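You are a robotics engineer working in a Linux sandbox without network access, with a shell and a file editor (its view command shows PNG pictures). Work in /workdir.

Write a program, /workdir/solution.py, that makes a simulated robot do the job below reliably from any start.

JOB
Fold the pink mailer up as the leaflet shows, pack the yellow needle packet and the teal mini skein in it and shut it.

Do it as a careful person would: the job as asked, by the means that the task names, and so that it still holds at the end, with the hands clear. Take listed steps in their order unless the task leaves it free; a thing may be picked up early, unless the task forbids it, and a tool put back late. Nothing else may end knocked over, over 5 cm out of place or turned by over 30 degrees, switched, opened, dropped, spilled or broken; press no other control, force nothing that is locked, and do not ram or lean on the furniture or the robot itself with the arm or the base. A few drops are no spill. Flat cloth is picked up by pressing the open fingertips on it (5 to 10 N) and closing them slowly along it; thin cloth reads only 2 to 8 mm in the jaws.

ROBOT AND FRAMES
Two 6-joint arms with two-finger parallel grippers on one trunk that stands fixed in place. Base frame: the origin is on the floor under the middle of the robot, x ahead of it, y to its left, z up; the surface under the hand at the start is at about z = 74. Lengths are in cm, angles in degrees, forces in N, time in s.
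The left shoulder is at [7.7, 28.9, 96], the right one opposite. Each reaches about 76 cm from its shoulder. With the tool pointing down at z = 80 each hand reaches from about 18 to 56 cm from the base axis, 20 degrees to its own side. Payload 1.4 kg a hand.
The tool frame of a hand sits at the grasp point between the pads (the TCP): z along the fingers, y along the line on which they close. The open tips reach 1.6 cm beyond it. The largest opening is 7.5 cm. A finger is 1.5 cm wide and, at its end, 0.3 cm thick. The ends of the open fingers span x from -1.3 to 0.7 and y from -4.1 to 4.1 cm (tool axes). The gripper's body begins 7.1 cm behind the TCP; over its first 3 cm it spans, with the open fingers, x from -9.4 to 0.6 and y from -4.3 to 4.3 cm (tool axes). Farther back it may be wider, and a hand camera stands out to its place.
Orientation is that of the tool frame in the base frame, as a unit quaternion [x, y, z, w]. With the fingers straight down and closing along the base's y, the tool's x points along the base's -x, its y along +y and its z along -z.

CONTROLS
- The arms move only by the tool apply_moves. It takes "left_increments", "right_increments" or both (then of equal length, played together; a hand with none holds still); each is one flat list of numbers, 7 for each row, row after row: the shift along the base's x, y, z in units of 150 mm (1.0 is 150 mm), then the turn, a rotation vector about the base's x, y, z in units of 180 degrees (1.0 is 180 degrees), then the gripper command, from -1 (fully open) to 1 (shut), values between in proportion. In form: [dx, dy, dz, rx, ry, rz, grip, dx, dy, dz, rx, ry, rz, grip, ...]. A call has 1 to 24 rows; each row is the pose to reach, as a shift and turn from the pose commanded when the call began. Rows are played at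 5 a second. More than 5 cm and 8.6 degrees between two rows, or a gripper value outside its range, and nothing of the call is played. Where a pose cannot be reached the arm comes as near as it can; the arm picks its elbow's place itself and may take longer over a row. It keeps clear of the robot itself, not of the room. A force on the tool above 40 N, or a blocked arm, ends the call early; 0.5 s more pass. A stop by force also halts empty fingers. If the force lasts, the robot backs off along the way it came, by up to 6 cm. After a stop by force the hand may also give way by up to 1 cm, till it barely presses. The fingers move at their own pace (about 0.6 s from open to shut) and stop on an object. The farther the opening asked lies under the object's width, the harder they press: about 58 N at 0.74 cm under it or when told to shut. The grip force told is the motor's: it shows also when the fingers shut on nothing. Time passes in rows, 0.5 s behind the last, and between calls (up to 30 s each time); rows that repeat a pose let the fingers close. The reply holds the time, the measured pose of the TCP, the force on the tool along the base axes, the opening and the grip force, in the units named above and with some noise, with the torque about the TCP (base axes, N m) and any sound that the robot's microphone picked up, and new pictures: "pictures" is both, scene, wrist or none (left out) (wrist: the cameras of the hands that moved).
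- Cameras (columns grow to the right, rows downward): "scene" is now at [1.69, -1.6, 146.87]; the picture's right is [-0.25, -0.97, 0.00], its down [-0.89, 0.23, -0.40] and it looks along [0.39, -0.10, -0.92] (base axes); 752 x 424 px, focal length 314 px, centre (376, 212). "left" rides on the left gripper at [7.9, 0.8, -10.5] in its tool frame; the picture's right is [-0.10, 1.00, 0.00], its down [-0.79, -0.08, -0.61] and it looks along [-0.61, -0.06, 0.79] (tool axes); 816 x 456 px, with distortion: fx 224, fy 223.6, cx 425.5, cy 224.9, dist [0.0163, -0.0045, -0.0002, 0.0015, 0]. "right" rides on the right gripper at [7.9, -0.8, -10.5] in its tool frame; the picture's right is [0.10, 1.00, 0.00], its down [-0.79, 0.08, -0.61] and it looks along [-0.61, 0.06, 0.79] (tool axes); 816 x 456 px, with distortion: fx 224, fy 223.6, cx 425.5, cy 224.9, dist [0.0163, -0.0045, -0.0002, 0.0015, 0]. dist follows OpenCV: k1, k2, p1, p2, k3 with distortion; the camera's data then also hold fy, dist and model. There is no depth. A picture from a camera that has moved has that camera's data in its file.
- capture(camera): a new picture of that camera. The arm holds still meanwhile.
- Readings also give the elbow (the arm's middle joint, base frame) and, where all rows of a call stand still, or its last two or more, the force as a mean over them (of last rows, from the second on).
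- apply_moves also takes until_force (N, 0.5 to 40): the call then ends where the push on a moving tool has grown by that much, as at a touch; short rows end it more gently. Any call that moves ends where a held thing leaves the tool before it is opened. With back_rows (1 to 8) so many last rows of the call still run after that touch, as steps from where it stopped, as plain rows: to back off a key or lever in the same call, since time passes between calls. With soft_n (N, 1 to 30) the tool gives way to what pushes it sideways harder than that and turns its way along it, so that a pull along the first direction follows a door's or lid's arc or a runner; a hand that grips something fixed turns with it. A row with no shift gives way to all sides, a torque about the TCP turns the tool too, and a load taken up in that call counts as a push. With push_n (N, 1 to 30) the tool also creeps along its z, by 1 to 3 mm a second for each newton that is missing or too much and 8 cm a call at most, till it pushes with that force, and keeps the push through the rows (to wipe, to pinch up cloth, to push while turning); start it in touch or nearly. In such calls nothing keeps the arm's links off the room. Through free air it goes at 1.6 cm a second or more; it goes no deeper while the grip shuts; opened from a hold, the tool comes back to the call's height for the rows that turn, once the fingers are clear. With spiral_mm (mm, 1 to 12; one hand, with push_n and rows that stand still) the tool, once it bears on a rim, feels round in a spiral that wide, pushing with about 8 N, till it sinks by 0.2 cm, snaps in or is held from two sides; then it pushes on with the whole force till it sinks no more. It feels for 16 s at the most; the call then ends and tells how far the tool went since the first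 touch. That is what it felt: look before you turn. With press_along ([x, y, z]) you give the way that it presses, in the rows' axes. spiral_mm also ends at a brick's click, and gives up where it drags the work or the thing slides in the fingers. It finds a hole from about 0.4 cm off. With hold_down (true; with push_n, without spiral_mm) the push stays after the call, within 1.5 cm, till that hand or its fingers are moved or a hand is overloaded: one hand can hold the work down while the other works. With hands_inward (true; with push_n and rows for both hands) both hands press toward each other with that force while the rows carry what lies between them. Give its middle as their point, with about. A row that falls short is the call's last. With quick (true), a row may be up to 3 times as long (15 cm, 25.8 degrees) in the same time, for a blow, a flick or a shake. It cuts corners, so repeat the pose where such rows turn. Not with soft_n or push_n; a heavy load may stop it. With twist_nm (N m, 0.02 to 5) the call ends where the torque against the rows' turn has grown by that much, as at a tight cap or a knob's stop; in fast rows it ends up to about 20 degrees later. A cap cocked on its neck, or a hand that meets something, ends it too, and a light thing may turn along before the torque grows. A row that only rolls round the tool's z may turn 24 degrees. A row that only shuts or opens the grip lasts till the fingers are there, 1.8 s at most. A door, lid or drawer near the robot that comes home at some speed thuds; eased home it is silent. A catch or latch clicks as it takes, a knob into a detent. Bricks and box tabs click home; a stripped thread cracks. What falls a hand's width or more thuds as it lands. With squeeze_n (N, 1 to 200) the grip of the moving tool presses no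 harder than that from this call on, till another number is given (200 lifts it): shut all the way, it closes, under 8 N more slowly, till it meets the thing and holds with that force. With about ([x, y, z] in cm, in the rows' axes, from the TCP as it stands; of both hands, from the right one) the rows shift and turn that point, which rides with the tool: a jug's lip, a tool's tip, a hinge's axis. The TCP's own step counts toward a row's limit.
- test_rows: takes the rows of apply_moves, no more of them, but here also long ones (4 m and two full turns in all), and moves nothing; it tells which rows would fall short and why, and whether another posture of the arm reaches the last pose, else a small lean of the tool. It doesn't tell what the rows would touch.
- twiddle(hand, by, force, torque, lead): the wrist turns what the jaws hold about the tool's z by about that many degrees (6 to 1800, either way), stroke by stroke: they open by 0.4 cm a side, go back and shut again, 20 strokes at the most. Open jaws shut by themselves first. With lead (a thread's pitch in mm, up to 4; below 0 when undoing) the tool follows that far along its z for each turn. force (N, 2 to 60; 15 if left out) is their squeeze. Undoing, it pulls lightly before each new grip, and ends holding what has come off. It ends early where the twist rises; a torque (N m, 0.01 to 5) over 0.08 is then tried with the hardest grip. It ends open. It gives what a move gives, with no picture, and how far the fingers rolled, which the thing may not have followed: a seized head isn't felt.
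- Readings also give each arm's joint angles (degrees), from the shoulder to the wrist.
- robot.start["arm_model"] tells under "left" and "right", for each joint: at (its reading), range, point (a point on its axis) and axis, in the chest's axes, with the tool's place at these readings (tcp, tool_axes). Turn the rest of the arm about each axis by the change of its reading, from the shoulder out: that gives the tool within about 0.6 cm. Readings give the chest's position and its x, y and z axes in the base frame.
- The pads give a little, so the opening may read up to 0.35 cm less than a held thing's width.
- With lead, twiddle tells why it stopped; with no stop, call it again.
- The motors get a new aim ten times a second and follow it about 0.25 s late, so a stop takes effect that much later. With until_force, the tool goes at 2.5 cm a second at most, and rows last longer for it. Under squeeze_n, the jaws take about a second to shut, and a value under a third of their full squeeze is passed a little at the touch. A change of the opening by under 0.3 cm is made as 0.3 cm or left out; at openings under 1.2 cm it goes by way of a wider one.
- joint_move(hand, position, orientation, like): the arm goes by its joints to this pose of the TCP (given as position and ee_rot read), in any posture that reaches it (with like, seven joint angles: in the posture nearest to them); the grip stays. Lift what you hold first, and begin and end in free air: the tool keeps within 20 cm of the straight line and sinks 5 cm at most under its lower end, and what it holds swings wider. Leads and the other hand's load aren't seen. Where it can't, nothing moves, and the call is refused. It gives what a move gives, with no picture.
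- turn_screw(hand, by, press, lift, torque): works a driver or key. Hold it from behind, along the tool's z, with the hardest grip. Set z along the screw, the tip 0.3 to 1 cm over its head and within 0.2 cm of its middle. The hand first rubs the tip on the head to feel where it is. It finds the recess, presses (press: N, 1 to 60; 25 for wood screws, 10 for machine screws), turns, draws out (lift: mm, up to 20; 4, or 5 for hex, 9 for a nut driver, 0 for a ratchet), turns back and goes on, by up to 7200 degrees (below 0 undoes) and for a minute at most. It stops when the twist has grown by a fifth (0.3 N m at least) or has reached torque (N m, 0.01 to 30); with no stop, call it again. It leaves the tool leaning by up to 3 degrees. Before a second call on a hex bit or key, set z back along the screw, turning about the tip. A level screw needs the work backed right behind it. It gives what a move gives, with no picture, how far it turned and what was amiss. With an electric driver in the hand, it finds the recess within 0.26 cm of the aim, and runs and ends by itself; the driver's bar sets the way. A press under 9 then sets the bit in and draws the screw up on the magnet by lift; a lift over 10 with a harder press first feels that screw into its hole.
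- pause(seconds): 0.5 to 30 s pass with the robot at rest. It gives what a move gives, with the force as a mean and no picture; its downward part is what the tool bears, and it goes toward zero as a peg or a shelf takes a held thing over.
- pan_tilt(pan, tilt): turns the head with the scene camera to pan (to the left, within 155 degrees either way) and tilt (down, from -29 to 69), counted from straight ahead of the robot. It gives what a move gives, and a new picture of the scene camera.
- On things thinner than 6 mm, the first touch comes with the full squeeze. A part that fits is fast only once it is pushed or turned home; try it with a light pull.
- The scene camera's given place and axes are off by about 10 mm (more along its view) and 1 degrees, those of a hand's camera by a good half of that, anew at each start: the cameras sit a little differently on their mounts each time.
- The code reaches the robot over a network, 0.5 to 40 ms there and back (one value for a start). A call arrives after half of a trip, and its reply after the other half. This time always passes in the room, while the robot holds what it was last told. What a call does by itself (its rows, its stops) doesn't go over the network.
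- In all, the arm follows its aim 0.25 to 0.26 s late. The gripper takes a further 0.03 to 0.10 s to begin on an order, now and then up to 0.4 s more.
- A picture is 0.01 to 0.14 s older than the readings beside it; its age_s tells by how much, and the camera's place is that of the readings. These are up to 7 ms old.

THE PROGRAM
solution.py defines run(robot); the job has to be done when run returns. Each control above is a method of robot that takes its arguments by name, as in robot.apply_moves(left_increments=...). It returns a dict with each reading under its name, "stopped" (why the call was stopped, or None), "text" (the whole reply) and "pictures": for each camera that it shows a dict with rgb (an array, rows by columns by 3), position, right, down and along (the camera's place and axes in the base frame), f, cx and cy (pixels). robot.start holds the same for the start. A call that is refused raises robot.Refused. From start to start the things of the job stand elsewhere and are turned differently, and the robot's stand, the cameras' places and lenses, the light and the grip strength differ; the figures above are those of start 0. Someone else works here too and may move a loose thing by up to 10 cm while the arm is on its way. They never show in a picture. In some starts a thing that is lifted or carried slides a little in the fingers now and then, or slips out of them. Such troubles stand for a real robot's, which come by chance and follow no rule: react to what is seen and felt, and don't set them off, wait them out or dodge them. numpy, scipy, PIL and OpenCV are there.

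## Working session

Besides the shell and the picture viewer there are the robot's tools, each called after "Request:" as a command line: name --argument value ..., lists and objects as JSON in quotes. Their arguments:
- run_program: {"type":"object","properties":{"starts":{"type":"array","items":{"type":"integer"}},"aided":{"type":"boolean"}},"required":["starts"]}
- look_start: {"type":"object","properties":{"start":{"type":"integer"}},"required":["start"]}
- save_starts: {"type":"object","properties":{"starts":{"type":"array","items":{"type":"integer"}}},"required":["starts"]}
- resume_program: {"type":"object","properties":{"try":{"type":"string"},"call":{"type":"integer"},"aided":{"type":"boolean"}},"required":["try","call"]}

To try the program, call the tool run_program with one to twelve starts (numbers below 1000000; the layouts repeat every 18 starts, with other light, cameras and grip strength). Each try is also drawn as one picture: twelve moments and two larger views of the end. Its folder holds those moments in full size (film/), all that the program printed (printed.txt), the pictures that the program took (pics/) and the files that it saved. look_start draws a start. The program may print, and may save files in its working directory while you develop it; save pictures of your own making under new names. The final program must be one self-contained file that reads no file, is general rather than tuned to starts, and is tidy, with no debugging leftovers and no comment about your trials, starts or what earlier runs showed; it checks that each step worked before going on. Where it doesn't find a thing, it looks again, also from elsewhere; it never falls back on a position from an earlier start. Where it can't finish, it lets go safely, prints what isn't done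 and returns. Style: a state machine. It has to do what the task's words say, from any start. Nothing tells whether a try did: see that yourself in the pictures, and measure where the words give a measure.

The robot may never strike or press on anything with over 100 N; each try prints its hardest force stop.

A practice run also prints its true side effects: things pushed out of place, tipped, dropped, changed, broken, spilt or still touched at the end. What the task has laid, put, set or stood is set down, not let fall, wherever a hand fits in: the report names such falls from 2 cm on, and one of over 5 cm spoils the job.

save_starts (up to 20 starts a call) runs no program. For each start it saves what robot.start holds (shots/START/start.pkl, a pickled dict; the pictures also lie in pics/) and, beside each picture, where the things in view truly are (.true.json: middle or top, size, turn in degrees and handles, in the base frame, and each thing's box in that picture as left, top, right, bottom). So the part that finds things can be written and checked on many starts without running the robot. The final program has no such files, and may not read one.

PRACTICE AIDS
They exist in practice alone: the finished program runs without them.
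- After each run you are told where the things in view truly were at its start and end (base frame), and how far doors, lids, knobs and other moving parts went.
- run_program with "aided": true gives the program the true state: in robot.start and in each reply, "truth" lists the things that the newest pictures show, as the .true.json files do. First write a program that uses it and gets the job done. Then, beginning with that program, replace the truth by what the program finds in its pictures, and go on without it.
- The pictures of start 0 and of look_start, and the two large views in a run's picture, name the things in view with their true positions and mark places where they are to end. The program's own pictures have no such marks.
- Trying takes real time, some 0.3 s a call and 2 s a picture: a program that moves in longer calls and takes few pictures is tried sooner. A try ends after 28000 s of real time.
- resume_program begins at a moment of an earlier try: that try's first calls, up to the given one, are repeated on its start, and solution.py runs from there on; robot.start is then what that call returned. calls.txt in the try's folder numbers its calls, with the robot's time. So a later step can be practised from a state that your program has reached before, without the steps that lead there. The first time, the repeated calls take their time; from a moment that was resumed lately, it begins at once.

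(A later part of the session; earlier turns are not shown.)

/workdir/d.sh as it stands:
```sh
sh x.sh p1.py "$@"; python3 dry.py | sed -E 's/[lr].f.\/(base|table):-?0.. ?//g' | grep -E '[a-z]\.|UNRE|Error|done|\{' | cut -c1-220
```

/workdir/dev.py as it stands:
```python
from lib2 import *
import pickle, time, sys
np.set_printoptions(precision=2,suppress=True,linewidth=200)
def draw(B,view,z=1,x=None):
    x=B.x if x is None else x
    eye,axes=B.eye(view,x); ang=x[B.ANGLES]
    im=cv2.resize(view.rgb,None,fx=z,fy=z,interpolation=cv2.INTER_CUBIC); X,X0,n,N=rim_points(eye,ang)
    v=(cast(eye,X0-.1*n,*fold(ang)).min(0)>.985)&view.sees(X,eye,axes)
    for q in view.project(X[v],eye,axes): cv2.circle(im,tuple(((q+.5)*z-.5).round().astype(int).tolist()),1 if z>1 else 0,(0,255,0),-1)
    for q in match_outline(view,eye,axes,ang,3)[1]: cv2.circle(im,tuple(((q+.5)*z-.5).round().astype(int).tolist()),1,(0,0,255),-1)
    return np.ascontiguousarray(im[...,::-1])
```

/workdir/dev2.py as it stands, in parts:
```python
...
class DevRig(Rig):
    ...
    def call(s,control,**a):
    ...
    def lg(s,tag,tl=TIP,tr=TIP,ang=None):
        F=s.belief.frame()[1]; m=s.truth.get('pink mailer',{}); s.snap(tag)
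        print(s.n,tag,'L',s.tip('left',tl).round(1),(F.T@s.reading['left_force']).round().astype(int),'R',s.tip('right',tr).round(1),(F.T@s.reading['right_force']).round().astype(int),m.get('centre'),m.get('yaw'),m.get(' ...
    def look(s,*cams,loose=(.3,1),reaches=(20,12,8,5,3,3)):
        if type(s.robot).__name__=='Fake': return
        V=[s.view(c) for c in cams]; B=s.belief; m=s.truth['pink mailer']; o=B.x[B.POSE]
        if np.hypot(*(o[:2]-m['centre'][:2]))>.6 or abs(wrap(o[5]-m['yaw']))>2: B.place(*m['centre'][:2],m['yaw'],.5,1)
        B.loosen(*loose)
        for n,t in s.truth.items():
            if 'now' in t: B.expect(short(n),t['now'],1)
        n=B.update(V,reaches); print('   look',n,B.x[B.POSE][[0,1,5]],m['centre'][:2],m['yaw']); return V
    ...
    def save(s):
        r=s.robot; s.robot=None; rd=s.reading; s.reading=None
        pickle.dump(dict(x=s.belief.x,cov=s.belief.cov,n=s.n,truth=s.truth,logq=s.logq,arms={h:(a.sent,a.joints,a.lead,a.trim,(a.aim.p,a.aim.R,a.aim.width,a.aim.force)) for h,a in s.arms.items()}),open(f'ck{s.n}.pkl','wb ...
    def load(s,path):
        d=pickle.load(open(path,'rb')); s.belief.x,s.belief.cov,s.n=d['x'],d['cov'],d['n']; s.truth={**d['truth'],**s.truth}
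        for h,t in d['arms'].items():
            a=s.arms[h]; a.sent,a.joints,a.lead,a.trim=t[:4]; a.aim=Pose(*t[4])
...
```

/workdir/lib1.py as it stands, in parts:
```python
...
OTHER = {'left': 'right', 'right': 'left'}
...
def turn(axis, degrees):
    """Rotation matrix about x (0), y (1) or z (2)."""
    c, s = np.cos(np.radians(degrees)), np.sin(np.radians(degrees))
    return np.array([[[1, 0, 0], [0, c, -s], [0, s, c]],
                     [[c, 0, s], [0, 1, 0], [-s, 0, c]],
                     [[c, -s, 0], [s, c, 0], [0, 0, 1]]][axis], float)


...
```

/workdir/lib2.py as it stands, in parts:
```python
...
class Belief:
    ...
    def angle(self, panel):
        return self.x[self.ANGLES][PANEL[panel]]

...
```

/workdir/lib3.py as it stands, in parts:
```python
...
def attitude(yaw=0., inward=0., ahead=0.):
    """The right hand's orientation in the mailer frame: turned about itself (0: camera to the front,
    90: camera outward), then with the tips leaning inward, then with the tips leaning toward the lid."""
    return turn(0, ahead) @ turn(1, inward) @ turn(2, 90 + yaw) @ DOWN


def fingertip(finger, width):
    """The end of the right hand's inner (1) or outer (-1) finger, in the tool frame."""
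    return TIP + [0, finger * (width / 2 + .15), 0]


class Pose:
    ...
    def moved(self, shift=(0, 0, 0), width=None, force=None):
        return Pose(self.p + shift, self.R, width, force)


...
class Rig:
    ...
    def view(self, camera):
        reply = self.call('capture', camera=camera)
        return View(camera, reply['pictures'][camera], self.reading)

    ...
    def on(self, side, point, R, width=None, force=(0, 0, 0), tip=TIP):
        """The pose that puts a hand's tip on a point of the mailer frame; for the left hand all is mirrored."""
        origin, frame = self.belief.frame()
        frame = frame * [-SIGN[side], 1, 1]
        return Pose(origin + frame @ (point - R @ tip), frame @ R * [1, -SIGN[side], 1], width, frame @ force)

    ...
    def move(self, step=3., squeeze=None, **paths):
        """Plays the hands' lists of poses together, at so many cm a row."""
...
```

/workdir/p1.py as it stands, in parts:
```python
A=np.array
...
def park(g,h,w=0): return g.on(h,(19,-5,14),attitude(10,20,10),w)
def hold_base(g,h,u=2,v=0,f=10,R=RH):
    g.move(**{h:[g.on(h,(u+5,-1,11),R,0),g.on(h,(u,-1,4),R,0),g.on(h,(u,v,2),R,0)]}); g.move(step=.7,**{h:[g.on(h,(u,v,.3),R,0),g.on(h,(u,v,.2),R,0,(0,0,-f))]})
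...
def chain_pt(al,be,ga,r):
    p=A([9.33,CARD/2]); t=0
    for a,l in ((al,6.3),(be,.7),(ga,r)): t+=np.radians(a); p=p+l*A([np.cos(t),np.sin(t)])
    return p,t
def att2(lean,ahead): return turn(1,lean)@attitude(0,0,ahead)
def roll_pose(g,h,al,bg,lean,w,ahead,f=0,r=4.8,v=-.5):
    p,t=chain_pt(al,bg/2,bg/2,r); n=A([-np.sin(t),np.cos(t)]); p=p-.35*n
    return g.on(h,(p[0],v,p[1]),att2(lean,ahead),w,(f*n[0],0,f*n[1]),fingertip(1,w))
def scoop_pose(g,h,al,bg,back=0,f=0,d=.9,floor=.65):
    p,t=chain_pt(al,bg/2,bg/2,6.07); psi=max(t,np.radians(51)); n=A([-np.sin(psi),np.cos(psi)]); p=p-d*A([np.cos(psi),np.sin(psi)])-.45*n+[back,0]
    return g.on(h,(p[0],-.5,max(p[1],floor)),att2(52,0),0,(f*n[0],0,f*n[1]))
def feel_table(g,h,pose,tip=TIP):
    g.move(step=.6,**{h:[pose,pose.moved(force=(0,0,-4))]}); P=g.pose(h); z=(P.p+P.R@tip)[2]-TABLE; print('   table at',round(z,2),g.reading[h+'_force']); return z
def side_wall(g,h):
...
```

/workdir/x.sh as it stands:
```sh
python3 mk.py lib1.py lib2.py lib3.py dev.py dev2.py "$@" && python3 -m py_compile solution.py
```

```bash
cd /workdir && for r in 029 033; do echo "## $r"; sed -E 's/, 74.1\]/]/; s/ +/ /g; s/\[ /[/g' runs/${r}_start6/printed.txt | cut -c1-210; done; ls runs/033_start6 runs/033_start6/film
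```

```text
## 029
169 start L [-19.1 -5.3 13.8] [0 1 0] R [18.9 -5.2 14. ] [0 2 0] [44.1, 0.0] -88.0 0 back=73 front=75 LBE=83 LFE=85 lid=-1 RBE=83 RFE=84 RW=13 RT=1
170 over L [-19.1 -5.3 13.8] [0 0 0] R [19.6 -1. 2.9] [1 0 2] [44.1, 0.0] -88.0 0 back=73 front=75 LBE=83 LFE=85 lid=-1 RBE=83 RFE=84 RW=13 RT=1
172 pinched L [-19.1 -5.3 13.8] [1 1 0] R [19.5 -0.8 -0.2] [4 -1 27] [44.2, -0.4, 74.2] -88.0 0 back=73 front=75 LBE=83 LFE=85 lid=-1 RBE=82 RFE=84 RW=13
173 th6 w6.32 L [-19.1 -5.3 13.8] [0 1 0] R [19.4 -0.7 0.1] [5 -2 27] [44.2, -0.4, 74.2] -88.0 0 back=73 front=75 LBE=83 LFE=85 lid=-1 RBE=82 RFE=84 RI=5 RW=13 RT=1
174 th12 w6.29 L [-19.1 -5.3 13.8] [1 1 -1] R [19.3 -0.6 0.5] [4 -1 27] [44.2, -0.4, 74.2] -88.0 0 back=73 front=75 LBE=83 LFE=85 lid=-1 RBE=82 RFE=84 RI=9 RW=13 RT=3
175 th18 w6.29 L [-19.1 -5.3 13.8] [-1 1 0] R [19.2 -0.6 0.8] [3 -1 26] [44.2, -0.4, 74.2] -88.0 0 back=73 front=75 LBE=83 LFE=85 lid=-1 RBE=82 RFE=84 RI=12 RW=13 RT=5
176 th24 w6.26 L [-19.1 -5.3 13.8] [0 1 0] R [19.1 -0.5 1.1] [3 -1 25] [44.2, -0.4, 74.2] -88.0 0 back=73 front=75 LBE=83 LFE=85 lid=-1 RBE=82 RFE=84 RI=17 RW=13 RT=7
177 th30 w6.23 L [-19.1 -5.3 13.8] [0 1 0] R [18.9 -0.5 1.4] [3 -1 23] [44.1, -0.4, 74.2] -88.0 0 back=73 front=75 LBE=83 LFE=85 lid=-1 RBE=82 RFE=84 RI=23 RW=13 RT=7
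178 th35 w6.20 L [-19.1 -5.3 13.8] [0 0 0] R [18.7 -0.5 1.7] [2 -1 23] [44.1, -0.4, 74.2] -88.0 0 back=73 front=75 LBE=83 LFE=85 lid=-1 RBE=82 RFE=84 RI=28 RW=13 RT=7
180 open L [-19.1 -5.4 13.8] [0 1 1] R [18.6 0.4 6. ] [0 0 -1] [44.2, -0.2] -88.0 0 back=73 front=75 LBE=83 LFE=85 lid=-1 RBE=83 RFE=85 RI=9 RW=13 RT=1
 look 206 [43.77 -0.33 -87.21] [44.2, -0.2] -88.0
saved 182
185 before L [-3.2 -0.4 0.3] [-5 -2 22] R [23.3 0.1 0.7] [-1 -2 0] [44.2, -0.2] -88.0 0 back=73 front=76 LBE=83 LFE=85 lid=-1 RBE=83 RFE=84 RI=9 RW=13 RT=1
186 a15 L [-3.2 -0.4 0.3] [-6 -1 21] R [20.3 -0.3 5.1] [2 2 -1] [44.2, -0.2] -88.0 0 back=73 front=76 LBE=83 LFE=85 lid=-1 RBE=83 RFE=84 RI=22 RW=13 RO=11 RT=10
187 a40 L [-3.2 -0.4 0.3] [-5 -1 21] R [16.6 -0.1 8.9] [2 1 -2] [44.2, -0.2] -88.0 0 back=73 front=76 LBE=83 LFE=85 lid=-1 RBE=83 RFE=84 RI=23 RW=13 RO=37 RT=10
188 r55/28 L [-3.2 -0.4 0.3] [-5 -1 22] R [13.8 -0.4 10.9] [2 0 0] [44.2, -0.2] -88.0 0 back=73 front=76 LBE=83 LFE=85 lid=-1 RBE=83 RFE=84 RI=21 RW=13 RO=55 RT=9
189 r70/28 L [-3.2 -0.4 0.3] [-5 -1 21] R [10.9 -0.4 11.7] [1 1 -1] [44.2, -0.2] -88.0 0 back=73 front=76 LBE=83 LFE=85 lid=-1 RBE=83 RFE=84 RI=19 RW=13 RO=71 RT=8
190 r90/30 L [-3.1 -0.4 0.3] [-5 -3 21] R [6.9 -0.5 11.3] [2 -1 0] [44.2, -0.2] -88.0 0 back=73 front=76 LBE=83 LFE=85 lid=-1 RBE=92 RFE=92 RI=20 RW=13 RO=91 RT=9
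191 r90/50 L [-3.1 -0.4 0.3] [-5 -1 20] R [5.4 -0.4 10.6] [1 1 2] [44.2, -0.2] -88.0 0 back=73 front=76 LBE=83 LFE=85 lid=-1 RBE=102 RFE=103 RI=28 RW=13 RO=94 RT=15
192 r90/70 L [-3.1 -0.4 0.3] [-5 -1 20] R [4.3 -0.5 9. ] [0 -1 2] [44.2, -0.2] -88.0 0 back=73 front=76 LBE=83 LFE=85 lid=-1 RBE=103 RFE=105 RI=30 RW=13 RO=94 RT=34
193 r90/90 L [-3.1 -0.4 0.3] [-4 -3 20] R [3.8 -0.4 7.3] [1 -2 4] [44.2, -0.2] -88.0 0 back=74 front=76 LBE=83 LFE=85 lid=-1 RBE=105 RFE=105 RI=31 RW=13 RO=94 RT=54
194 r90/110 L [-3.1 -0.4 0.3] [-5 -2 21] R [3.6 0.2 5.9] [-1 1 1] [44.2, -0.2] -88.0 0 back=74 front=76 LBE=83 LFE=85 lid=-1 RBE=104 RFE=103 RI=52 RW=13 RO=93 RT=51
195 r90/130 L [-3.1 -0.4 0.3] [-4 -2 20] R [4.4 0.5 4.3] [1 -1 5] [44.2, -0.2] -88.0 0 back=74 front=75 LBE=83 LFE=85 lid=-1 RBE=99 RFE=99 RI=84 RW=13 RO=92 RT=41
196 r90/150 L [-3.1 -0.4 0.3] [-4 -1 20] R [5.7 0.8 3.4] [3 -4 16] [44.2, -0.2] -88.0 0 back=74 front=75 LBE=83 LFE=85 lid=-1 RBE=93 RFE=93 RI=107 RW=13 RO=91 RT=33
saved 196
197 w2 L [-3.1 -0.4 0.2] [-4 -2 19] R [7.9 0.8 2.8] [3 -11 32] [44.2, -0.2] -88.0 0 back=74 front=76 LBE=83 LFE=85 lid=-1 RBE=92 RFE=92 RI=108 RW=13 RO=90 RT=32
199 w3.22 L [-3.1 -0.4 0.2] [-4 -1 20] R [8.1 1. 3.1] [3 -11 27] [44.2, -0.2] -88.0 0 back=76 front=76 LBE=83 LFE=85 lid=-1 RBE=89 RFE=89 RI=112 RW=13 RO=89 RT=33
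200 open L [-3.1 -0.4 0.2] [-5 0 22] R [7.7 1.3 2.6] [-1 -1 6] [44.2, -0.2] -88.0 0 back=76 front=77 LBE=83 LFE=85 lid=-1 RBE=89 RFE=89 RI=109 RW=13 RO=89 RT=34
 look 74 [44.17 -0.42 -87.76] [44.2, -0.3] -88.0
202 up L [-3.2 -0.8 0.2] [-4 -2 21] R [8.4 -0.1 8.6] [1 0 1] [44.2, -0.3] -88.0 0 back=76 front=77 LBE=83 LFE=85 lid=-1 RBE=83 RFE=85 RI=70 RW=13 RO=65 RT=29
saved 202
## 033
169 start L [-19.1 -5.3 13.8] [0 1 0] R [18.9 -5.2 14. ] [0 1 0] [44.1, 0.0] -88.0 0 back=73 front=75 LBE=83 LFE=85 lid=-1 RBE=83 RFE=84 RW=13 RT=1
170 above ear L [-9.6 0.1 10.7] [0 -2 0] R [18.9 -5.2 14. ] [-1 2 0] [44.1, 0.0] -88.0 0 back=73 front=75 LBE=83 LFE=85 lid=-1 RBE=83 RFE=84 RW=13 RT=1
171 at ear L [-9.4 3.1 4.3] [-1 -2 0] R [18.9 -5.3 14. ] [0 2 0] [44.1, 0.0] -88.0 0 back=73 front=75 LBE=83 LFE=85 lid=-1 RBE=83 RFE=84 RW=13 RT=1
173 upright L [-9.4 2. 3.3] [1 -1 5] R [18.9 -5.3 14. ] [0 1 -1] [44.1, -0.1] -88.0 0 back=91 front=75 LBE=83 LFE=85 lid=-1 RBE=83 RFE=84 RW=13 RT=1
174 before nudge L [-9.4 2.1 3.2] [1 1 2] R [1.9 -9.7 4.5] [1 -1 0] [44.1, -0.1, 74.2] -88.0 0 back=91 front=75 LBE=83 LFE=85 lid=-1 RBE=82 RFE=84 RW=13 RT=1
175 nudged L [-9.4 2. 3.2] [1 2 3] R [2.9 -6.4 4.4] [2 -2 0] [44.3, -0.2] -87.0 0 back=91 front=83 LBE=81 LFE=85 lid=-1 RBE=82 RFE=84 RW=13 RT=1
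176 left L [-9.4 2. 3.2] [1 1 2] R [19.1 -4.9 13.9] [0 -2 0] [44.3, -0.2] -87.0 0 back=91 front=83 LBE=81 LFE=85 lid=-1 RBE=82 RFE=84 RW=13 RT=1
 look 178 [44.25 -0.19 -87. ] [44.3, -0.2] -87.0
178 over L [-9.5 2. 3.2] [1 1 2] R [19.7 -3.2 2.6] [0 0 0] [44.3, -0.2] -87.0 0 back=91 front=83 LBE=81 LFE=85 lid=-1 RBE=82 RFE=84 RW=13 RT=1
180 pinched L [-9.5 2. 3.2] [0 0 4] R [19.6 -3. -0.4] [6 -2 28] [44.3, -0.4, 74.2] -86.0 0 back=91 front=83 LBE=80 LFE=85 lid=-1 RBE=82 RFE=84 RW=13
182 th36 w6.54 L [-9.5 2. 3.2] [1 -1 3] R [18.9 -2.4 1.8] [1 -2 28] [44.3, -0.4, 74.2] -86.0 0 back=91 front=83 LBE=80 LFE=85 lid=-1 RBE=82 RFE=89 RI=31 RW=13 RT=5
184 open L [-9.6 2. 3.3] [0 1 2] R [18.8 -1.6 6.2] [0 0 -2] [44.3, -0.2] -87.0 0 back=91 front=83 LBE=81 LFE=85 lid=-1 RBE=82 RFE=84 RI=12 RW=13 RT=-1
 look 188 [43.94 -0.3 -86.16] [44.3, -0.2] -87.0
saved 186
 table at 0.02 [0.4, 0.4, 1.7]
188 before L [-9.6 2.5 3.3] [1 0 4] R [23.4 -0.3 -0. ] [0 -1 0] [44.3, -0.2] -87.0 0 back=91 front=83 LBE=81 LFE=85 lid=-1 RBE=82 RFE=84 RI=12 RW=13 RT=-1
189 under L [-9.6 2.5 3.3] [-1 0 3] R [21.9 -0.8 0.4] [1 2 -1] [44.3, -0.2] -87.0 0 back=91 front=83 LBE=81 LFE=85 lid=-1 RBE=82 RFE=84 RI=12 RW=13 RT=-1
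190 a15 L [-9.6 2.5 3.3] [1 -1 3] R [20.2 -0.8 5.1] [1 2 -1] [44.3, -0.2, 74.2] -87.0 0 back=91 front=83 LBE=81 LFE=85 lid=-1 RBE=82 RFE=84 RI=23 RW=13 RO=12 RT=6
191 a40 L [-9.5 2.4 3.3] [-1 0 7] R [16.8 -1. 8.9] [2 1 -2] [44.2, -0.2, 74.3] -87.0 1 back=90 front=83 LBE=82 LFE=85 LO=1 lid=-1 RBE=82 RFE=84 RI=40 RW=13 RO=24 RT=15
192 r55/28 L [-9.6 2.4 3.2] [0 0 3] R [13.7 -1.2 10.7] [2 1 0] [43.8, 0.2] -90.0 0 back=90 front=83 LBE=85 LFE=85 lid=-1 RBE=82 RFE=84 RI=35 RW=13 RO=45 RT=11
193 r70/28 L [-9.8 2.4 3.3] [0 1 4] R [11. -1. 11.5] [1 2 -1] [43.0, 1.1] -95.0 0 back=91 front=83 LBE=90 LFE=85 lid=-1 RBE=85 RFE=84 RI=21 RW=14 RO=28 RT=3
194 r90/30 L [-9.8 2.5 3.3] [-2 -1 3] R [7.1 -1. 11. ] [3 1 -1] [43.0, 1.1] -95.0 0 back=91 front=83 LBE=91 LFE=85 lid=-1 RBE=87 RFE=84 RI=18 RW=14 RO=49 RT=3
195 r90/50 L [-10. 2.5 3.2] [-2 1 2] R [5.9 -1.1 9.7] [2 -1 1] [43.1, 1.5] -95.0 0 back=91 front=83 LBE=92 LFE=85 lid=-1 RBE=87 RFE=84 RI=18 RW=14 RO=49 RT=1
196 r90/70 L [-10.3 2.7 3.3] [-4 1 3] R [5. -0.7 8.7] [9 -5 11] [43.3, 2.0, 74.2] -96.0 0 back=91 front=83 LBE=93 LFE=85 lid=-1 RBE=88 RFE=84 RI=20 RW=8 RO=47 RT=4
197 r90/90 L [-10.8 3.1 3.5] [-6 1 5] R [5. -0.4 6.9] [11 -7 13] [43.6, 2.8, 74.3] -96.0 1 back=92 front=83 LBE=95 LFE=85 lid=-1 RBE=88 RFE=84 RI=33 RO=35 RT=10
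198 r90/110 L [-10.9 3.1 3.5] [-5 2 3] R [5.4 -0.1 5.3] [9 -2 13] [43.7, 2.9, 74.3] -96.0 1 back=92 front=83 LBE=96 LFE=85 lid=-1 RBE=94 RFE=84 RI=38 RW=-8 RO=39 RT=14
199 r90/130 L [-10.9 3.1 3.4] [-7 3 4] R [5.6 -0.1 4.7] [11 -2 30] [43.6, 3.0, 74.3] -96.0 1 back=92 front=83 LBE=96 LFE=85 lid=-1 RBE=95 RFE=84 RI=34 RW=-3 RO=51 RT=13
 STOP 200 stopped in row 2 (right hand): the force on the tool passed its limit at 45 N (the readings are from after the stop); the commanded pose is now the me
200 r90/150 L [-11.1 3.3 3.5] [-3 0 2] R [7.5 0.1 4.5] [3 2 2] [43.6, 3.0, 74.3] -96.0 1 back=91 front=83 LBE=97 LFE=85 lid=-1 RBE=87 RFE=84 RI=43 RW=-5 RO=43 RT=16
saved 200
201 w2 L [-11.6 3.6 3.7] [-4 -1 3] R [10.3 -0.4 1.9] [11 -1 9] [43.7, 4.0, 74.4] -98.0 2 back=92 front=83 LBE=100 LFE=85 lid=-1 RBE=86 RFE=84 RI=34 RW=-9 RO=19 RT=56
203 w0.53 L [-11.7 3.5 3.7] [-5 0 5] R [10.8 -0.3 1.8] [8 1 3] [43.7, 4.1, 74.4] -98.0 1 back=92 front=83 LBE=100 LFE=85 lid=-1 RBE=85 RFE=84 RI=-12 RW=-9 RO=14 RT=93
204 open L [-11.6 3.6 3.7] [-5 2 3] R [9.4 -0.7 1.7] [6 -2 1] [43.7, 4.1, 74.4] -98.0 2 back=92 front=83 LBE=101 LFE=85 lid=-1 RBE=85 RFE=84 RI=7 RW=-9 RO=13 RT=73
 look 73 [43.74 3. -95.82] [43.8, 2.9] -96.0
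206 up L [-8.1 2. 3.6] [-1 0 0] R [11.2 1.6 8.9] [1 0 0] [43.8, 2.9, 74.3] -96.0 1 back=91 front=83 LBE=96 LFE=85 lid=-1 RBE=87 RFE=84 RI=6 RW=-2 RO=42 RT=57
saved 206
runs/033_start6:
calls.txt
ck186.pkl
ck200.pkl
ck206.pkl
film
film.pkl
film.png
pics
printed.txt
solution.py

runs/033_start6/film:
00_328s.png
01_328s.png
02_348s.png
03_348s.png
04_348s.png
05_368s.png
06_368s.png
07_388s.png
08_388s.png
09_388s.png
10_399s.png
11_399s.png
```

View /workdir/start0/pics/000_scene.png

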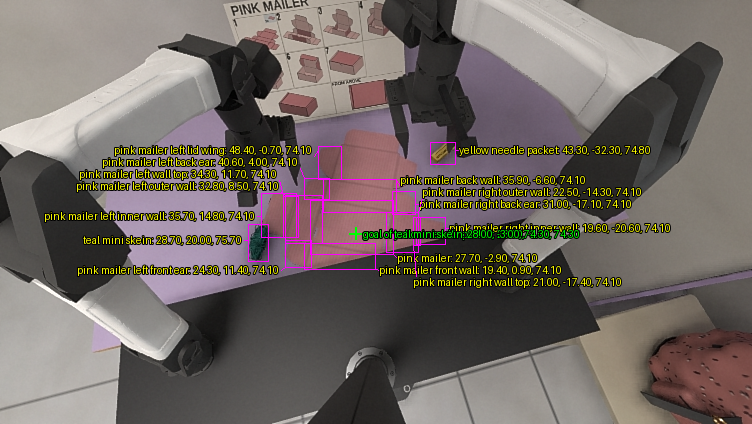

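```bash
cd /workdir && cat >> p1.py <<'E'
def ear_grip2(g,h,end,phi,ear,w,out=0,f=0,r=3.4,s=3.2):
    T=turn(0,end*(phi-90)); R=T@turn(2,end*(90-ear))@attitude(0,0,42 if end>0 else 20); e=np.radians(ear)
    return g.on(h,A([0,end*5.9,.15])+T@[9+r*np.cos(e),-end*r*np.sin(e),s]-out*R[:,2],R,w,(0,0,-f))
def square_up(g,back='left'):
    B=g.belief; S={back:(1,B.angle('back'),B.angle(back+' back ear')),OTHER[back]:(-1,B.angle('front'),B.angle(OTHER[back]+' front ear'))}
    P=lambda w,out=0,f=0,t=0,k=0:{h:ear_grip2(g,h,e,phi+t*(90-phi),ear+k*(90-ear),w,out,f) for h,(e,phi,ear) in S.items()}
    g.move(**P(3.5,7)); g.lg('above ear'); g.move(step=1.2,**P(3.5)); g.lg('at ear')
    g.move(squeeze=200,**P(0)); g.move(step=.5,**P(0,0,5,1,1)); g.lg('upright',ang=dict(back=90,front=90))
    g.move(**P(3,0,0,1,1)); g.move(**P(3,7,0,1,1)); g.lg('released')
E
cat > e25.py <<'E'
def run(robot):
    g=DevRig(robot); g.load('/workdir/runs/028_start6/ck169.pkl'); g.lg('start',ang=dict(front=75,back=73,RW=14,RBE=83,RFE=84,LBE=83,LFE=84))
    square_up(g); g.move(left=park(g,'left'),right=park(g,'right',7.5)); g.look('right','left'); hold_base(g,'left',3,0)
    side_wall(g,'right')
E
sh d.sh e25.py
```

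```text
2 at ear l.f+/LW:0.3
3 upright l.f+/LBE:-0.5 l.f-/LBE:0.1 r.f+/RFE:0.0 r.f-/RFE:-0.5
6 pinched r.f+/RI:-0.2 r.f-/RI:-0.3 
7 th36 w3.00 r.f+/RI:0.4
10 under r.f+/RI:0.4 
11 a15 r.f+/RI:0.0 r.f-/RI:0.4
12 a40 r.f+/RI:0.0 r.f-/RI:0.2
13 r55/28 r.f+/RI:0.0
14 r70/28 r.f+/RI:-0.0
15 r90/30 r.f+/RI:-0.1
16 r90/50 r.f+/RI:-0.0
17 r90/70 r.f+/RI:-0.0 l.f-/r.f+:3.5
18 r90/90 r.f+/RI:-0.1 r.f-/RFE:0.3 r.f-/RBE:0.5 r.body/RW:0.5
19 r90/110 r.f+/RI:-0.1 r.f-/RFE:0.1 r.f-/RBE:0.3 r.f-/RO:0.3 r.f-/RW:0.2 r.body/RW:0.5
20 r90/130 r.f+/RI:-0.1 r.f-/RFE:-0.0 r.f-/RBE:0.0 r.f-/RO:0.1 r.f-/RW:0.3 r.body/RW:0.5 l.f-/r.f+:3.3
21 r90/150 r.f+/RI:-0.0 r.f-/RFE:-0.2 r.f-/RBE:-0.3 r.f-/RO:0.0 r.f-/RT:0.0 l.f+/r.body:2.8
22 w2 r.f+/RI:-0.1 r.f-/RFE:-0.2 r.f-/RBE:-0.3 r.f-/RO:0.0 r.f-/RT:0.0 r.body/RW:0.6 l.f+/r.body:3.5
23 w0.0 r.f+/RFE:0.1 r.f+/RBE:0.4 r.f+/RO:0.2 r.f+/RT:-0.5 r.f+/RI:-0.5 r.f-/RFE:-0.7 r.f-/RBE:-0.3 r.f-/RO:-0.5 r.f-/RT:-0.5 r.f-/RI:0.2 r.body/RW:0.5
24 open r.f-/RW:0.3 r.body/RW:0.5
dry done {}
```

Request:
resume_program --try "028" --call 169 --aided true

```text
refused: try: one of 022_start6, 023_start6, 024_start6, 025_start6, 026_start6, 027_start6, 028_start6, 029_start6, 030_start6, 031_start6, 032_start6, 033_start6
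```

Request:
resume_program --try "028_start6" --call 169 --aided true

```text
start 6: the program ran to its end; ended at 400 s after 40 calls; force stops 0; side effects: kit box is still touched; picture: runs/034_start6/film.png
truly, at the start (base frame, cm): pink mailer middle [42.3, -0.2, 74.1], turned -72.0 degrees; yellow needle packet middle [32.3, -41.0, 74.8], turned -42.0 degrees; pink mailer inside top [42.7, -0.1, 74.3], turned -72.0 degrees; teal mini skein middle [47.6, 26.1, 75.7], turned -33.0 degrees; pink mailer left front ear middle [30.3, 8.1, 74.1], turned to -0.0 degrees (shut 90.0, open 0.0); pink mailer right front ear middle [37.4, -14.0, 74.1], turned to -0.0 degrees (shut 90.0, open 0.0); pink mailer left outer wall middle [38.5, 11.7, 74.1], turned to -0.0 degrees (shut 90.0, open 0.0); pink mailer left wall top middle [37.4, 15.0, 74.1], turned to 0.0 degrees (shut 90.0, open 0.0); pink mailer left inner wall middle [36.4, 18.3, 74.1], turned to 0.0 degrees (shut 90.0, open 0.0); pink mailer front wall middle [33.8, -3.0, 74.1], turned to 0.0 degrees (shut 90.0, open 0.0); pink mailer right outer wall middle [46.2, -12.1, 74.1], turned to -0.0 degrees (shut 90.0, open 0.0); pink mailer right wall top middle [47.3, -15.4, 74.1], turned to 0.0 degrees (shut 90.0, open 0.0); pink mailer right inner wall middle [48.3, -18.7, 74.1], turned to 0.0 degrees (shut 90.0, open 0.0); pink mailer left back ear middle [47.3, 13.6, 74.1], turned to 0.0 degrees (shut 90.0, open 0.0); pink mailer back wall middle [51.0, 2.6, 74.1], turned to -0.0 degrees (shut 90.0, open 0.0); pink mailer right back ear middle [54.4, -8.5, 74.1], turned to 0.0 degrees (shut 90.0, open 0.0)
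truly, at the end (base frame, cm): pink mailer middle [44.2, 0.1, 74.1], turned -88.0 degrees; yellow needle packet middle [32.3, -41.0, 74.8], turned -42.0 degrees; pink mailer inside top [44.6, 0.1, 74.3], turned -88.0 degrees; teal mini skein middle [43.4, 24.3, 75.8], turned -55.0 degrees; pink mailer right inner wall middle [44.5, -10.5, 81.2], turned to 61.9 degrees (shut 90.0, open 0.0); pink mailer left front ear middle [40.2, 9.2, 77.4], turned to 84.8 degrees (shut 90.0, open 0.0); pink mailer right wall top middle [44.6, -13.2, 79.4], turned to 38.2 degrees (shut 90.0, open 0.0); pink mailer left back ear middle [47.6, 9.5, 77.5], turned to 83.2 degrees (shut 90.0, open 0.0); pink mailer right front ear middle [40.9, -9.3, 77.4], turned to 84.8 degrees (shut 90.0, open 0.0); pink mailer front wall middle [37.9, -0.2, 77.3], turned to 83.5 degrees (shut 90.0, open 0.0); pink mailer back wall middle [50.5, 0.3, 77.3], turned to 82.6 degrees (shut 90.0, open 0.0); pink mailer right outer wall middle [44.6, -11.3, 76.6], turned to 51.4 degrees (shut 90.0, open 0.0); pink mailer right back ear middle [48.2, -9.1, 77.5], turned to 83.0 degrees (shut 90.0, open 0.0); pink mailer left outer wall middle [43.8, 12.5, 74.2], turned to 0.0 degrees (shut 90.0, open 0.0); pink mailer right lid wing middle [51.6, -10.2, 86.2], turned to 13.3 degrees (shut 90.0, open 0.0); pink mailer left wall top middle [43.6, 16.0, 74.2], turned to -0.0 degrees (shut 90.0, open 0.0)
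truly, parts that move: pink mailer left front ear turns from 90 (shut) to 0 (open) degrees: -0 at the start, -0 to 85 on the way, 84.8 at the end; pink mailer right front ear turns from 90 (shut) to 0 (open) degrees: -0 at the start, -0 to 90.3 on the way, 84.8 at the end; pink mailer left outer wall turns from 90 (shut) to 0 (open) degrees: -0 at the start, -0 to -0 on the way, 0 at the end; pink mailer left wall top turns from 90 (shut) to 0 (open) degrees: 0 at the start, 0 to 0 on the way, -0 at the end; pink mailer left inner wall turns from 90 (shut) to 0 (open) degrees: 0 at the start, 0 to 0 on the way, -0 at the end; pink mailer front wall turns from 90 (shut) to 0 (open) degrees: 0 at the start, 0 to 90.2 on the way, 83.5 at the end; pink mailer right outer wall turns from 90 (shut) to 0 (open) degrees: -0 at the start, -0.1 to 90.4 on the way, 51.4 at the end; pink mailer right wall top turns from 90 (shut) to 0 (open) degrees: 0 at the start, -1.7 to 70.3 on the way, 38.2 at the end
I=25 RW=13 RO=12 RT=6
194 a40 L [-3.2 -0.1  0.3] [-4 -2 19] R [16.6 -0.8  9.1] [ 2  2 -1] [44.2, 0.1, 74.1] -88.0 0 back=83 front=84 LBE=83 LFE=85 lid=-1 RBE=82 RFE=84 RI=29 RW=13 RO=35 RT=9
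195 r55/28 L [-3.2 -0.1  0.3] [-4 -1 20] R [13.8 -1.2 10.7] [ 1  1 -1] [44.2, 0.1, 74.1] -88.0 0 back=83 front=84 LBE=83 LFE=85 lid=-1 RBE=82 RFE=84 RI=28 RW=13 RO=52 RT=8
196 r70/28 L [-3.2 -0.1  0.3] [-4 -2 20] R [11.  -1.  11.6] [ 1  2 -2] [44.2, 0.1, 74.1] -88.0 0 back=82 front=84 LBE=83 LFE=85 lid=-1 RBE=84 RFE=86 RI=28 RW=13 RO=67 RT=8
197 r90/30 L [-3.2 -0.1  0.3] [-4 -2 20] R [ 7.  -1.  11.3] [ 1  1 -1] [44.2, 0.1, 74.1] -88.0 0 back=81 front=84 LBE=83 LFE=85 lid=-1 RBE=89 RFE=89 RI=27 RW=13 RO=89 RT=8
198 r90/50 L [-3.2 -0.1  0.3] [-4 -1 20] R [ 5.5 -1.1 10.2] [ 1 -1  3] [44.2, 0.1, 74.1] -88.0 0 back=81 front=84 LBE=83 LFE=85 lid=-1 RBE=90 RFE=90 RI=39 RW=13 RO=90 RT=14
199 r90/70 L [-3.2 -0.1  0.3] [-4 -2 20] R [ 4.5 -0.8  8.9] [ 2 -2  3] [44.2, 0.1, 74.1] -88.0 0 back=81 front=84 LBE=83 LFE=85 lid=-1 RBE=90 RFE=90 RI=47 RW=13 RO=90 RT=26
200 r90/90 L [-3.2 -0.1  0.3] [-4 -2 19] R [ 4.  -0.8  7.2] [ 0 -3  3] [44.2, 0.1, 74.1] -88.0 0 back=81 front=84 LBE=83 LFE=85 lid=-1 RBE=90 RFE=90 RI=49 RW=13 RO=90 RT=42
201 r90/110 L [-3.2 -0.1  0.3] [-4 -2 20] R [ 3.9 -0.4  5.7] [ 0 -1  2] [44.2, 0.1, 74.1] -88.0 0 back=81 front=84 LBE=83 LFE=85 lid=-1 RBE=90 RFE=90 RI=58 RW=13 RO=90 RT=50
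202 r90/130 L [-3.2 -0.1  0.3] [-4 -2 20] R [ 5.  -0.3  3.8] [-1  0  1] [44.2, 0.1, 74.1] -88.0 0 back=81 front=84 LBE=83 LFE=85 lid=-1 RBE=89 RFE=89 RI=67 RW=13 RO=87 RT=66
203 r90/150 L [-3.2 -0.1  0.3] [-5 -1 20] R [ 6.1 -0.4  2.7] [ 1 -1  2] [44.2, 0.1, 74.1] -88.0 0 back=81 front=84 LBE=83 LFE=85 lid=-1 RBE=89 RFE=89 RI=82 RW=13 RO=88 RT=70
saved 203
204 w2 L [-3.2 -0.1  0.3] [-4 -1 20] R [ 8.4 -0.5  1.6] [ 1 -1  4] [44.2, 0.1, 74.1] -88.0 0 back=82 front=84 LBE=83 LFE=85 lid=-1 RBE=89 RFE=89 RI=96 RW=13 RO=89 RT=69
206 w0.87 L [-3.2 -0.1  0.3] [-5 -1 21] R [ 9.  -0.5  1.6] [-1  2 -1] [44.2, 0.1, 74.1] -88.0 0 back=83 front=84 LBE=83 LFE=85 lid=-1 RBE=90 RFE=90 RI=111 RW=13 RO=90 RT=69
207 open L [-3.2 -0.1  0.3] [-4 -1 19] R [ 8.8 -0.4  1.6] [0 0 0] [44.2, 0.1, 74.1] -88.0 0 back=83 front=84 LBE=83 LFE=85 lid=-1 RBE=89 RFE=89 RI=100 RW=13 RO=89 RT=61
   look 72 [ 44.1   -0.17 -88.17] [44.2, 0.1] -88.0
209 up L [-3.3 -0.4  0.3] [-5  0 21] R [ 8.5 -0.7  8.6] [ 0 -1  0] [44.2, 0.1, 74.1] -88.0 0 back=83 front=84 LBE=83 LFE=85 lid=-1 RBE=83 RFE=85 RI=62 RW=13 RO=51 RT=38
saved 209
```

```bash
cd /workdir && cat > e26.py <<'E'
def run(robot):
    g=DevRig(robot); g.load('/workdir/runs/034_start6/ck203.pkl'); h='right'
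    P=lambda w,z=2.4,f=0:g.on(h,(9.65,-.5,z),attitude(0,0,30),w,(0,0,-f),fingertip(-1,max(w,1)))
    g.move(step=.5,squeeze=20,**{h:P(2)}); g.lg('w2')
    g.move(step=.5,squeeze=20,**{h:P(0)}); g.call('pause',seconds=1); g.lg(f'w{g.reading[h+"_grip_width"]}'); g.view(h)
    for z in (2,1.6,1.2):
        g.move(step=.3,**{h:P(0,z,12)}); g.lg(f'z{z} w{g.reading[h+"_grip_width"]}')
    g.view(h)
    g.move(step=.5,squeeze=200,**{h:P(1,1.4).moved(width=4)}); g.lg('open'); g.move(**{h:P(1).moved((0,0,7),4)}); g.look(h); g.lg('up'); g.save()
E
sh x.sh p1.py e26.py
```

```text
(no output)
```

Request:
resume_program --try "034_start6" --call 203 --aided true

```text
start 6: the program ran to its end; ended at 403 s after 11 calls; force stops 0; side effects: kit box is still touched; picture: runs/035_start6/film.png
truly, at the start (base frame, cm): pink mailer middle [42.3, -0.2, 74.1], turned -72.0 degrees; yellow needle packet middle [32.3, -41.0, 74.8], turned -42.0 degrees; pink mailer inside top [42.7, -0.1, 74.3], turned -72.0 degrees; teal mini skein middle [47.6, 26.1, 75.7], turned -33.0 degrees; pink mailer left front ear middle [30.3, 8.1, 74.1], turned to -0.0 degrees (shut 90.0, open 0.0); pink mailer right front ear middle [37.4, -14.0, 74.1], turned to -0.0 degrees (shut 90.0, open 0.0); pink mailer left outer wall middle [38.5, 11.7, 74.1], turned to -0.0 degrees (shut 90.0, open 0.0); pink mailer left wall top middle [37.4, 15.0, 74.1], turned to 0.0 degrees (shut 90.0, open 0.0); pink mailer left inner wall middle [36.4, 18.3, 74.1], turned to 0.0 degrees (shut 90.0, open 0.0); pink mailer front wall middle [33.8, -3.0, 74.1], turned to 0.0 degrees (shut 90.0, open 0.0); pink mailer right outer wall middle [46.2, -12.1, 74.1], turned to -0.0 degrees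 (shut 90.0, open 0.0); pink mailer right wall top middle [47.3, -15.4, 74.1], turned to 0.0 degrees (shut 90.0, open 0.0); pink mailer right inner wall middle [48.3, -18.7, 74.1], turned to 0.0 degrees (shut 90.0, open 0.0); pink mailer left back ear middle [47.3, 13.6, 74.1], turned to 0.0 degrees (shut 90.0, open 0.0); pink mailer back wall middle [51.0, 2.6, 74.1], turned to -0.0 degrees (shut 90.0, open 0.0); pink mailer right back ear middle [54.4, -8.5, 74.1], turned to 0.0 degrees (shut 90.0, open 0.0)
truly, at the end (base frame, cm): pink mailer middle [44.2, 0.0, 74.1], turned -88.0 degrees; yellow needle packet middle [32.3, -41.0, 74.8], turned -42.0 degrees; pink mailer inside top [44.6, 0.1, 74.3], turned -88.0 degrees; teal mini skein middle [43.4, 24.3, 75.8], turned -55.0 degrees; pink mailer right inner wall middle [44.6, -10.4, 81.1], turned to 64.0 degrees (shut 90.0, open 0.0); pink mailer left front ear middle [40.2, 9.1, 77.4], turned to 84.8 degrees (shut 90.0, open 0.0); pink mailer left back ear middle [47.6, 9.5, 77.5], turned to 83.2 degrees (shut 90.0, open 0.0); pink mailer front wall middle [37.9, -0.2, 77.3], turned to 83.5 degrees (shut 90.0, open 0.0); pink mailer right wall top middle [44.6, -13.2, 79.4], turned to 39.2 degrees (shut 90.0, open 0.0); pink mailer right front ear middle [40.9, -9.3, 77.4], turned to 84.7 degrees (shut 90.0, open 0.0); pink mailer back wall middle [50.5, 0.3, 77.3], turned to 82.6 degrees (shut 90.0, open 0.0); pink mailer left outer wall middle [43.8, 12.5, 74.2], turned to 0.1 degrees (shut 90.0, open 0.0); pink mailer right outer wall middle [44.6, -11.3, 76.6], turned to 51.3 degrees (shut 90.0, open 0.0); pink mailer right lid wing middle [51.6, -10.2, 86.2], turned to 13.3 degrees (shut 90.0, open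 0.0); pink mailer right back ear middle [48.2, -9.1, 77.5], turned to 82.8 degrees (shut 90.0, open 0.0); pink mailer left wall top middle [43.6, 16.0, 74.2], turned to -0.0 degrees (shut 90.0, open 0.0)
truly, parts that move: pink mailer left front ear turns from 90 (shut) to 0 (open) degrees: -0 at the start, -0 to 85 on the way, 84.8 at the end; pink mailer right front ear turns from 90 (shut) to 0 (open) degrees: -0 at the start, -0 to 90.3 on the way, 84.7 at the end; pink mailer left outer wall turns from 90 (shut) to 0 (open) degrees: -0 at the start, -0 to 0.1 on the way, 0.1 at the end; pink mailer left wall top turns from 90 (shut) to 0 (open) degrees: 0 at the start, 0 to 0 on the way, -0 at the end; pink mailer left inner wall turns from 90 (shut) to 0 (open) degrees: 0 at the start, 0 to 0 on the way, -0 at the end; pink mailer front wall turns from 90 (shut) to 0 (open) degrees: 0 at the start, 0 to 90.2 on the way, 83.5 at the end; pink mailer right outer wall turns from 90 (shut) to 0 (open) degrees: -0 at the start, -0.1 to 90.4 on the way, 51.3 at the end; pink mailer right wall top turns from 90 (shut) to 0 (open) degrees: 0 at the start, -1.7 to 70.3 on the way, 39.2 at the end
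204 w2 L [-3.2 -0.1  0.3] [-5 -2 20] R [ 8.5 -0.4  2.4] [1 0 0] [44.2, 0.1, 74.1] -88.0 0 back=82 front=84 LBE=83 LFE=85 lid=-1 RBE=91 RFE=90 RI=100 RW=13 RO=90 RT=69
206 w0.87 L [-3.2 -0.1  0.3] [-5 -1 20] R [ 8.9 -0.4  2.5] [0 2 0] [44.2, 0.1, 74.1] -88.0 0 back=82 front=84 LBE=83 LFE=85 lid=-1 RBE=90 RFE=90 RI=111 RW=13 RO=90 RT=69
208 z2 w0.87 L [-3.2 -0.1  0.3] [-4 -1 19] R [ 9.  -0.7  2. ] [ 2 -6 26] [44.2, 0.1, 74.1] -88.0 0 back=83 front=84 LBE=83 LFE=85 lid=-1 RBE=90 RFE=90 RI=111 RW=13 RO=90 RT=69
209 z1.6 w0.87 L [-3.2 -0.1  0.3] [-5 -1 18] R [ 9.1 -0.8  1.7] [ 3 -7 29] [44.2, 0.1, 74.1] -88.0 0 back=83 front=84 LBE=83 LFE=85 lid=-1 RBE=90 RFE=90 RI=111 RW=13 RO=90 RT=69
210 z1.2 w0.9 L [-3.2 -0.   0.3] [-4 -1 18] R [ 9.2 -0.8  1.4] [ 2 -7 30] [44.2, 0.1, 74.1] -88.0 0 back=83 front=84 LBE=83 LFE=85 lid=-1 RBE=90 RFE=90 RI=110 RW=13 RO=90 RT=70
212 open L [-3.2 -0.1  0.3] [-4 -1 19] R [ 9.  -1.1  1.2] [-1 -1 -1] [44.2, 0.1, 74.1] -88.0 0 back=83 front=84 LBE=83 LFE=85 lid=-1 RBE=89 RFE=89 RI=102 RW=13 RO=89 RT=61
   look 75 [ 44.12  -0.14 -88.2 ] [44.2, 0.0] -88.0
214 up L [-3.2 -0.5  0.3] [-4 -2 19] R [ 8.4 -0.5  9.5] [-1  0  0] [44.2, 0.0, 74.1] -88.0 0 back=83 front=84 LBE=83 LFE=85 lid=-1 RBE=83 RFE=85 RI=64 RW=13 RO=51 RT=39
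saved 214
```

```bash
cd /workdir && ls runs/034_start6/*.pkl
cat >> p1.py <<'E'
def roll2(g,h,al,be,ga,r,lean,w,ahead,f=0,v=-.5):
    p,t=chain_pt(al,be,ga,r); n=A([-np.sin(t),np.cos(t)]); p=p-.35*n
    return g.on(h,(p[0],v,p[1]),att2(lean,ahead),w,(f*n[0],0,f*n[1]),fingertip(1,w))
def side2(g,h):
    S=h[0].upper(); an=lambda a,b,c:{S+'O':a,S+'T':b,S+'I':c}; T=lambda w:{'t'+h[0]:fingertip(1,w)}
    z=feel_table(g,h,scoop_pose(g,h,0,12,1.2,floor=.8))+.2
    g.move(step=.6,**{h:scoop_pose(g,h,0,8,1,floor=z)})
    g.move(step=.5,**{h:scoop_pose(g,h,0,10,0,1,floor=z)})
    g.move(step=.6,**{h:[scoop_pose(g,h,5,22,0,1.5),scoop_pose(g,h,15,26,0,1.5)]})
    g.move(step=1,**{h:[scoop_pose(g,h,25,28,0,1.5,1.1),roll_pose(g,h,40,28,50,0,10,1.5)]}); g.lg('a40',ang=an(40,8,20))
    for al,be,ga,r,lean,w,ah,f in ((55,8,20,4.2,48,3.5,20,2),(70,8,20,3.4,46,7.5,25,2),(90,10,20,2.4,45,7.5,28,3),(90,30,22,2,42,7.5,30,6),(90,55,25,1.8,36,7,30,7),(90,80,28,1.8,28,6,30,8),(90,102,32,1.8,18,5,30,8),(90,100,45,3,8,4.4,30,5),(90,95,62,4,0,3.4,30,4)):
        g.move(step=.6,**{h:roll2(g,h,al,be,ga,r,lean,w,ah,f)})
        if be==102: g.call('pause',seconds=8)
        g.lg(f'r{al}/{be}/{ga}',ang=an(al,be,ga),**T(w))
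    g.save()
    P=lambda w,z=2.2,f=0:g.on(h,(9.65,-.5,z),attitude(0,0,30),w,(0,0,-f),fingertip(-1,max(w,1)))
    g.move(step=.5,squeeze=20,**{h:P(2)}); g.lg('w2',ang=an(90,85,83))
    g.move(step=.5,squeeze=20,**{h:P(0)}); g.call('pause',seconds=2); g.lg(f'w{g.reading[h+"_grip_width"]}',ang=an(90,90,90))
    g.move(step=.5,squeeze=200,**{h:P(1).moved(width=4)}); g.lg('open'); g.move(**{h:P(1).moved((0,0,7),4)}); g.look(h); g.lg('up'); g.save()
E
cat > e27.py <<'E'
def run(robot):
    g=DevRig(robot); g.load('/workdir/runs/034_start6/ck189.pkl'); g.lg('start',ang=dict(front=83,back=83,RW=14,RBE=88,RFE=88,LBE=83,LFE=84))
    side2(g,'right')
E
sh d.sh e27.py
```

```text
runs/034_start6/ck189.pkl
runs/034_start6/ck203.pkl
runs/034_start6/ck209.pkl
runs/034_start6/film.pkl
1 a40 r.f+/RI:-0.0 r.f-/RI:0.1
2 r55/8/20 r.f+/RI:0.0
3 r70/8/20 r.f+/RI:-0.0
4 r90/10/20 r.f+/RI:-0.1
5 r90/30/22 r.f+/RI:-0.1
6 r90/55/25 r.f+/RI:-0.0
7 r90/80/28 r.f+/RI:-0.1
8 r90/102/32 r.f+/RI:-0.0
9 r90/100/45 r.f+/RI:-0.0
10 r90/95/62 r.f+/RI:-0.0
11 w2 r.f+/RI:0.0 r.f-/RFE:0.2 r.f-/RBE:0.2 r.f-/RO:0.0 r.f-/RT:0.0
12 w0.0 r.f+/RFE:-0.0 r.f+/RBE:0.0 r.f+/RO:0.2 r.f+/RT:-0.5 r.f+/RI:-0.5 r.f-/RFE:-0.3 r.f-/RBE:-0.2 r.f-/RO:-0.5 r.f-/RT:-0.5 r.f-/RI:0.2
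dry done {}
```

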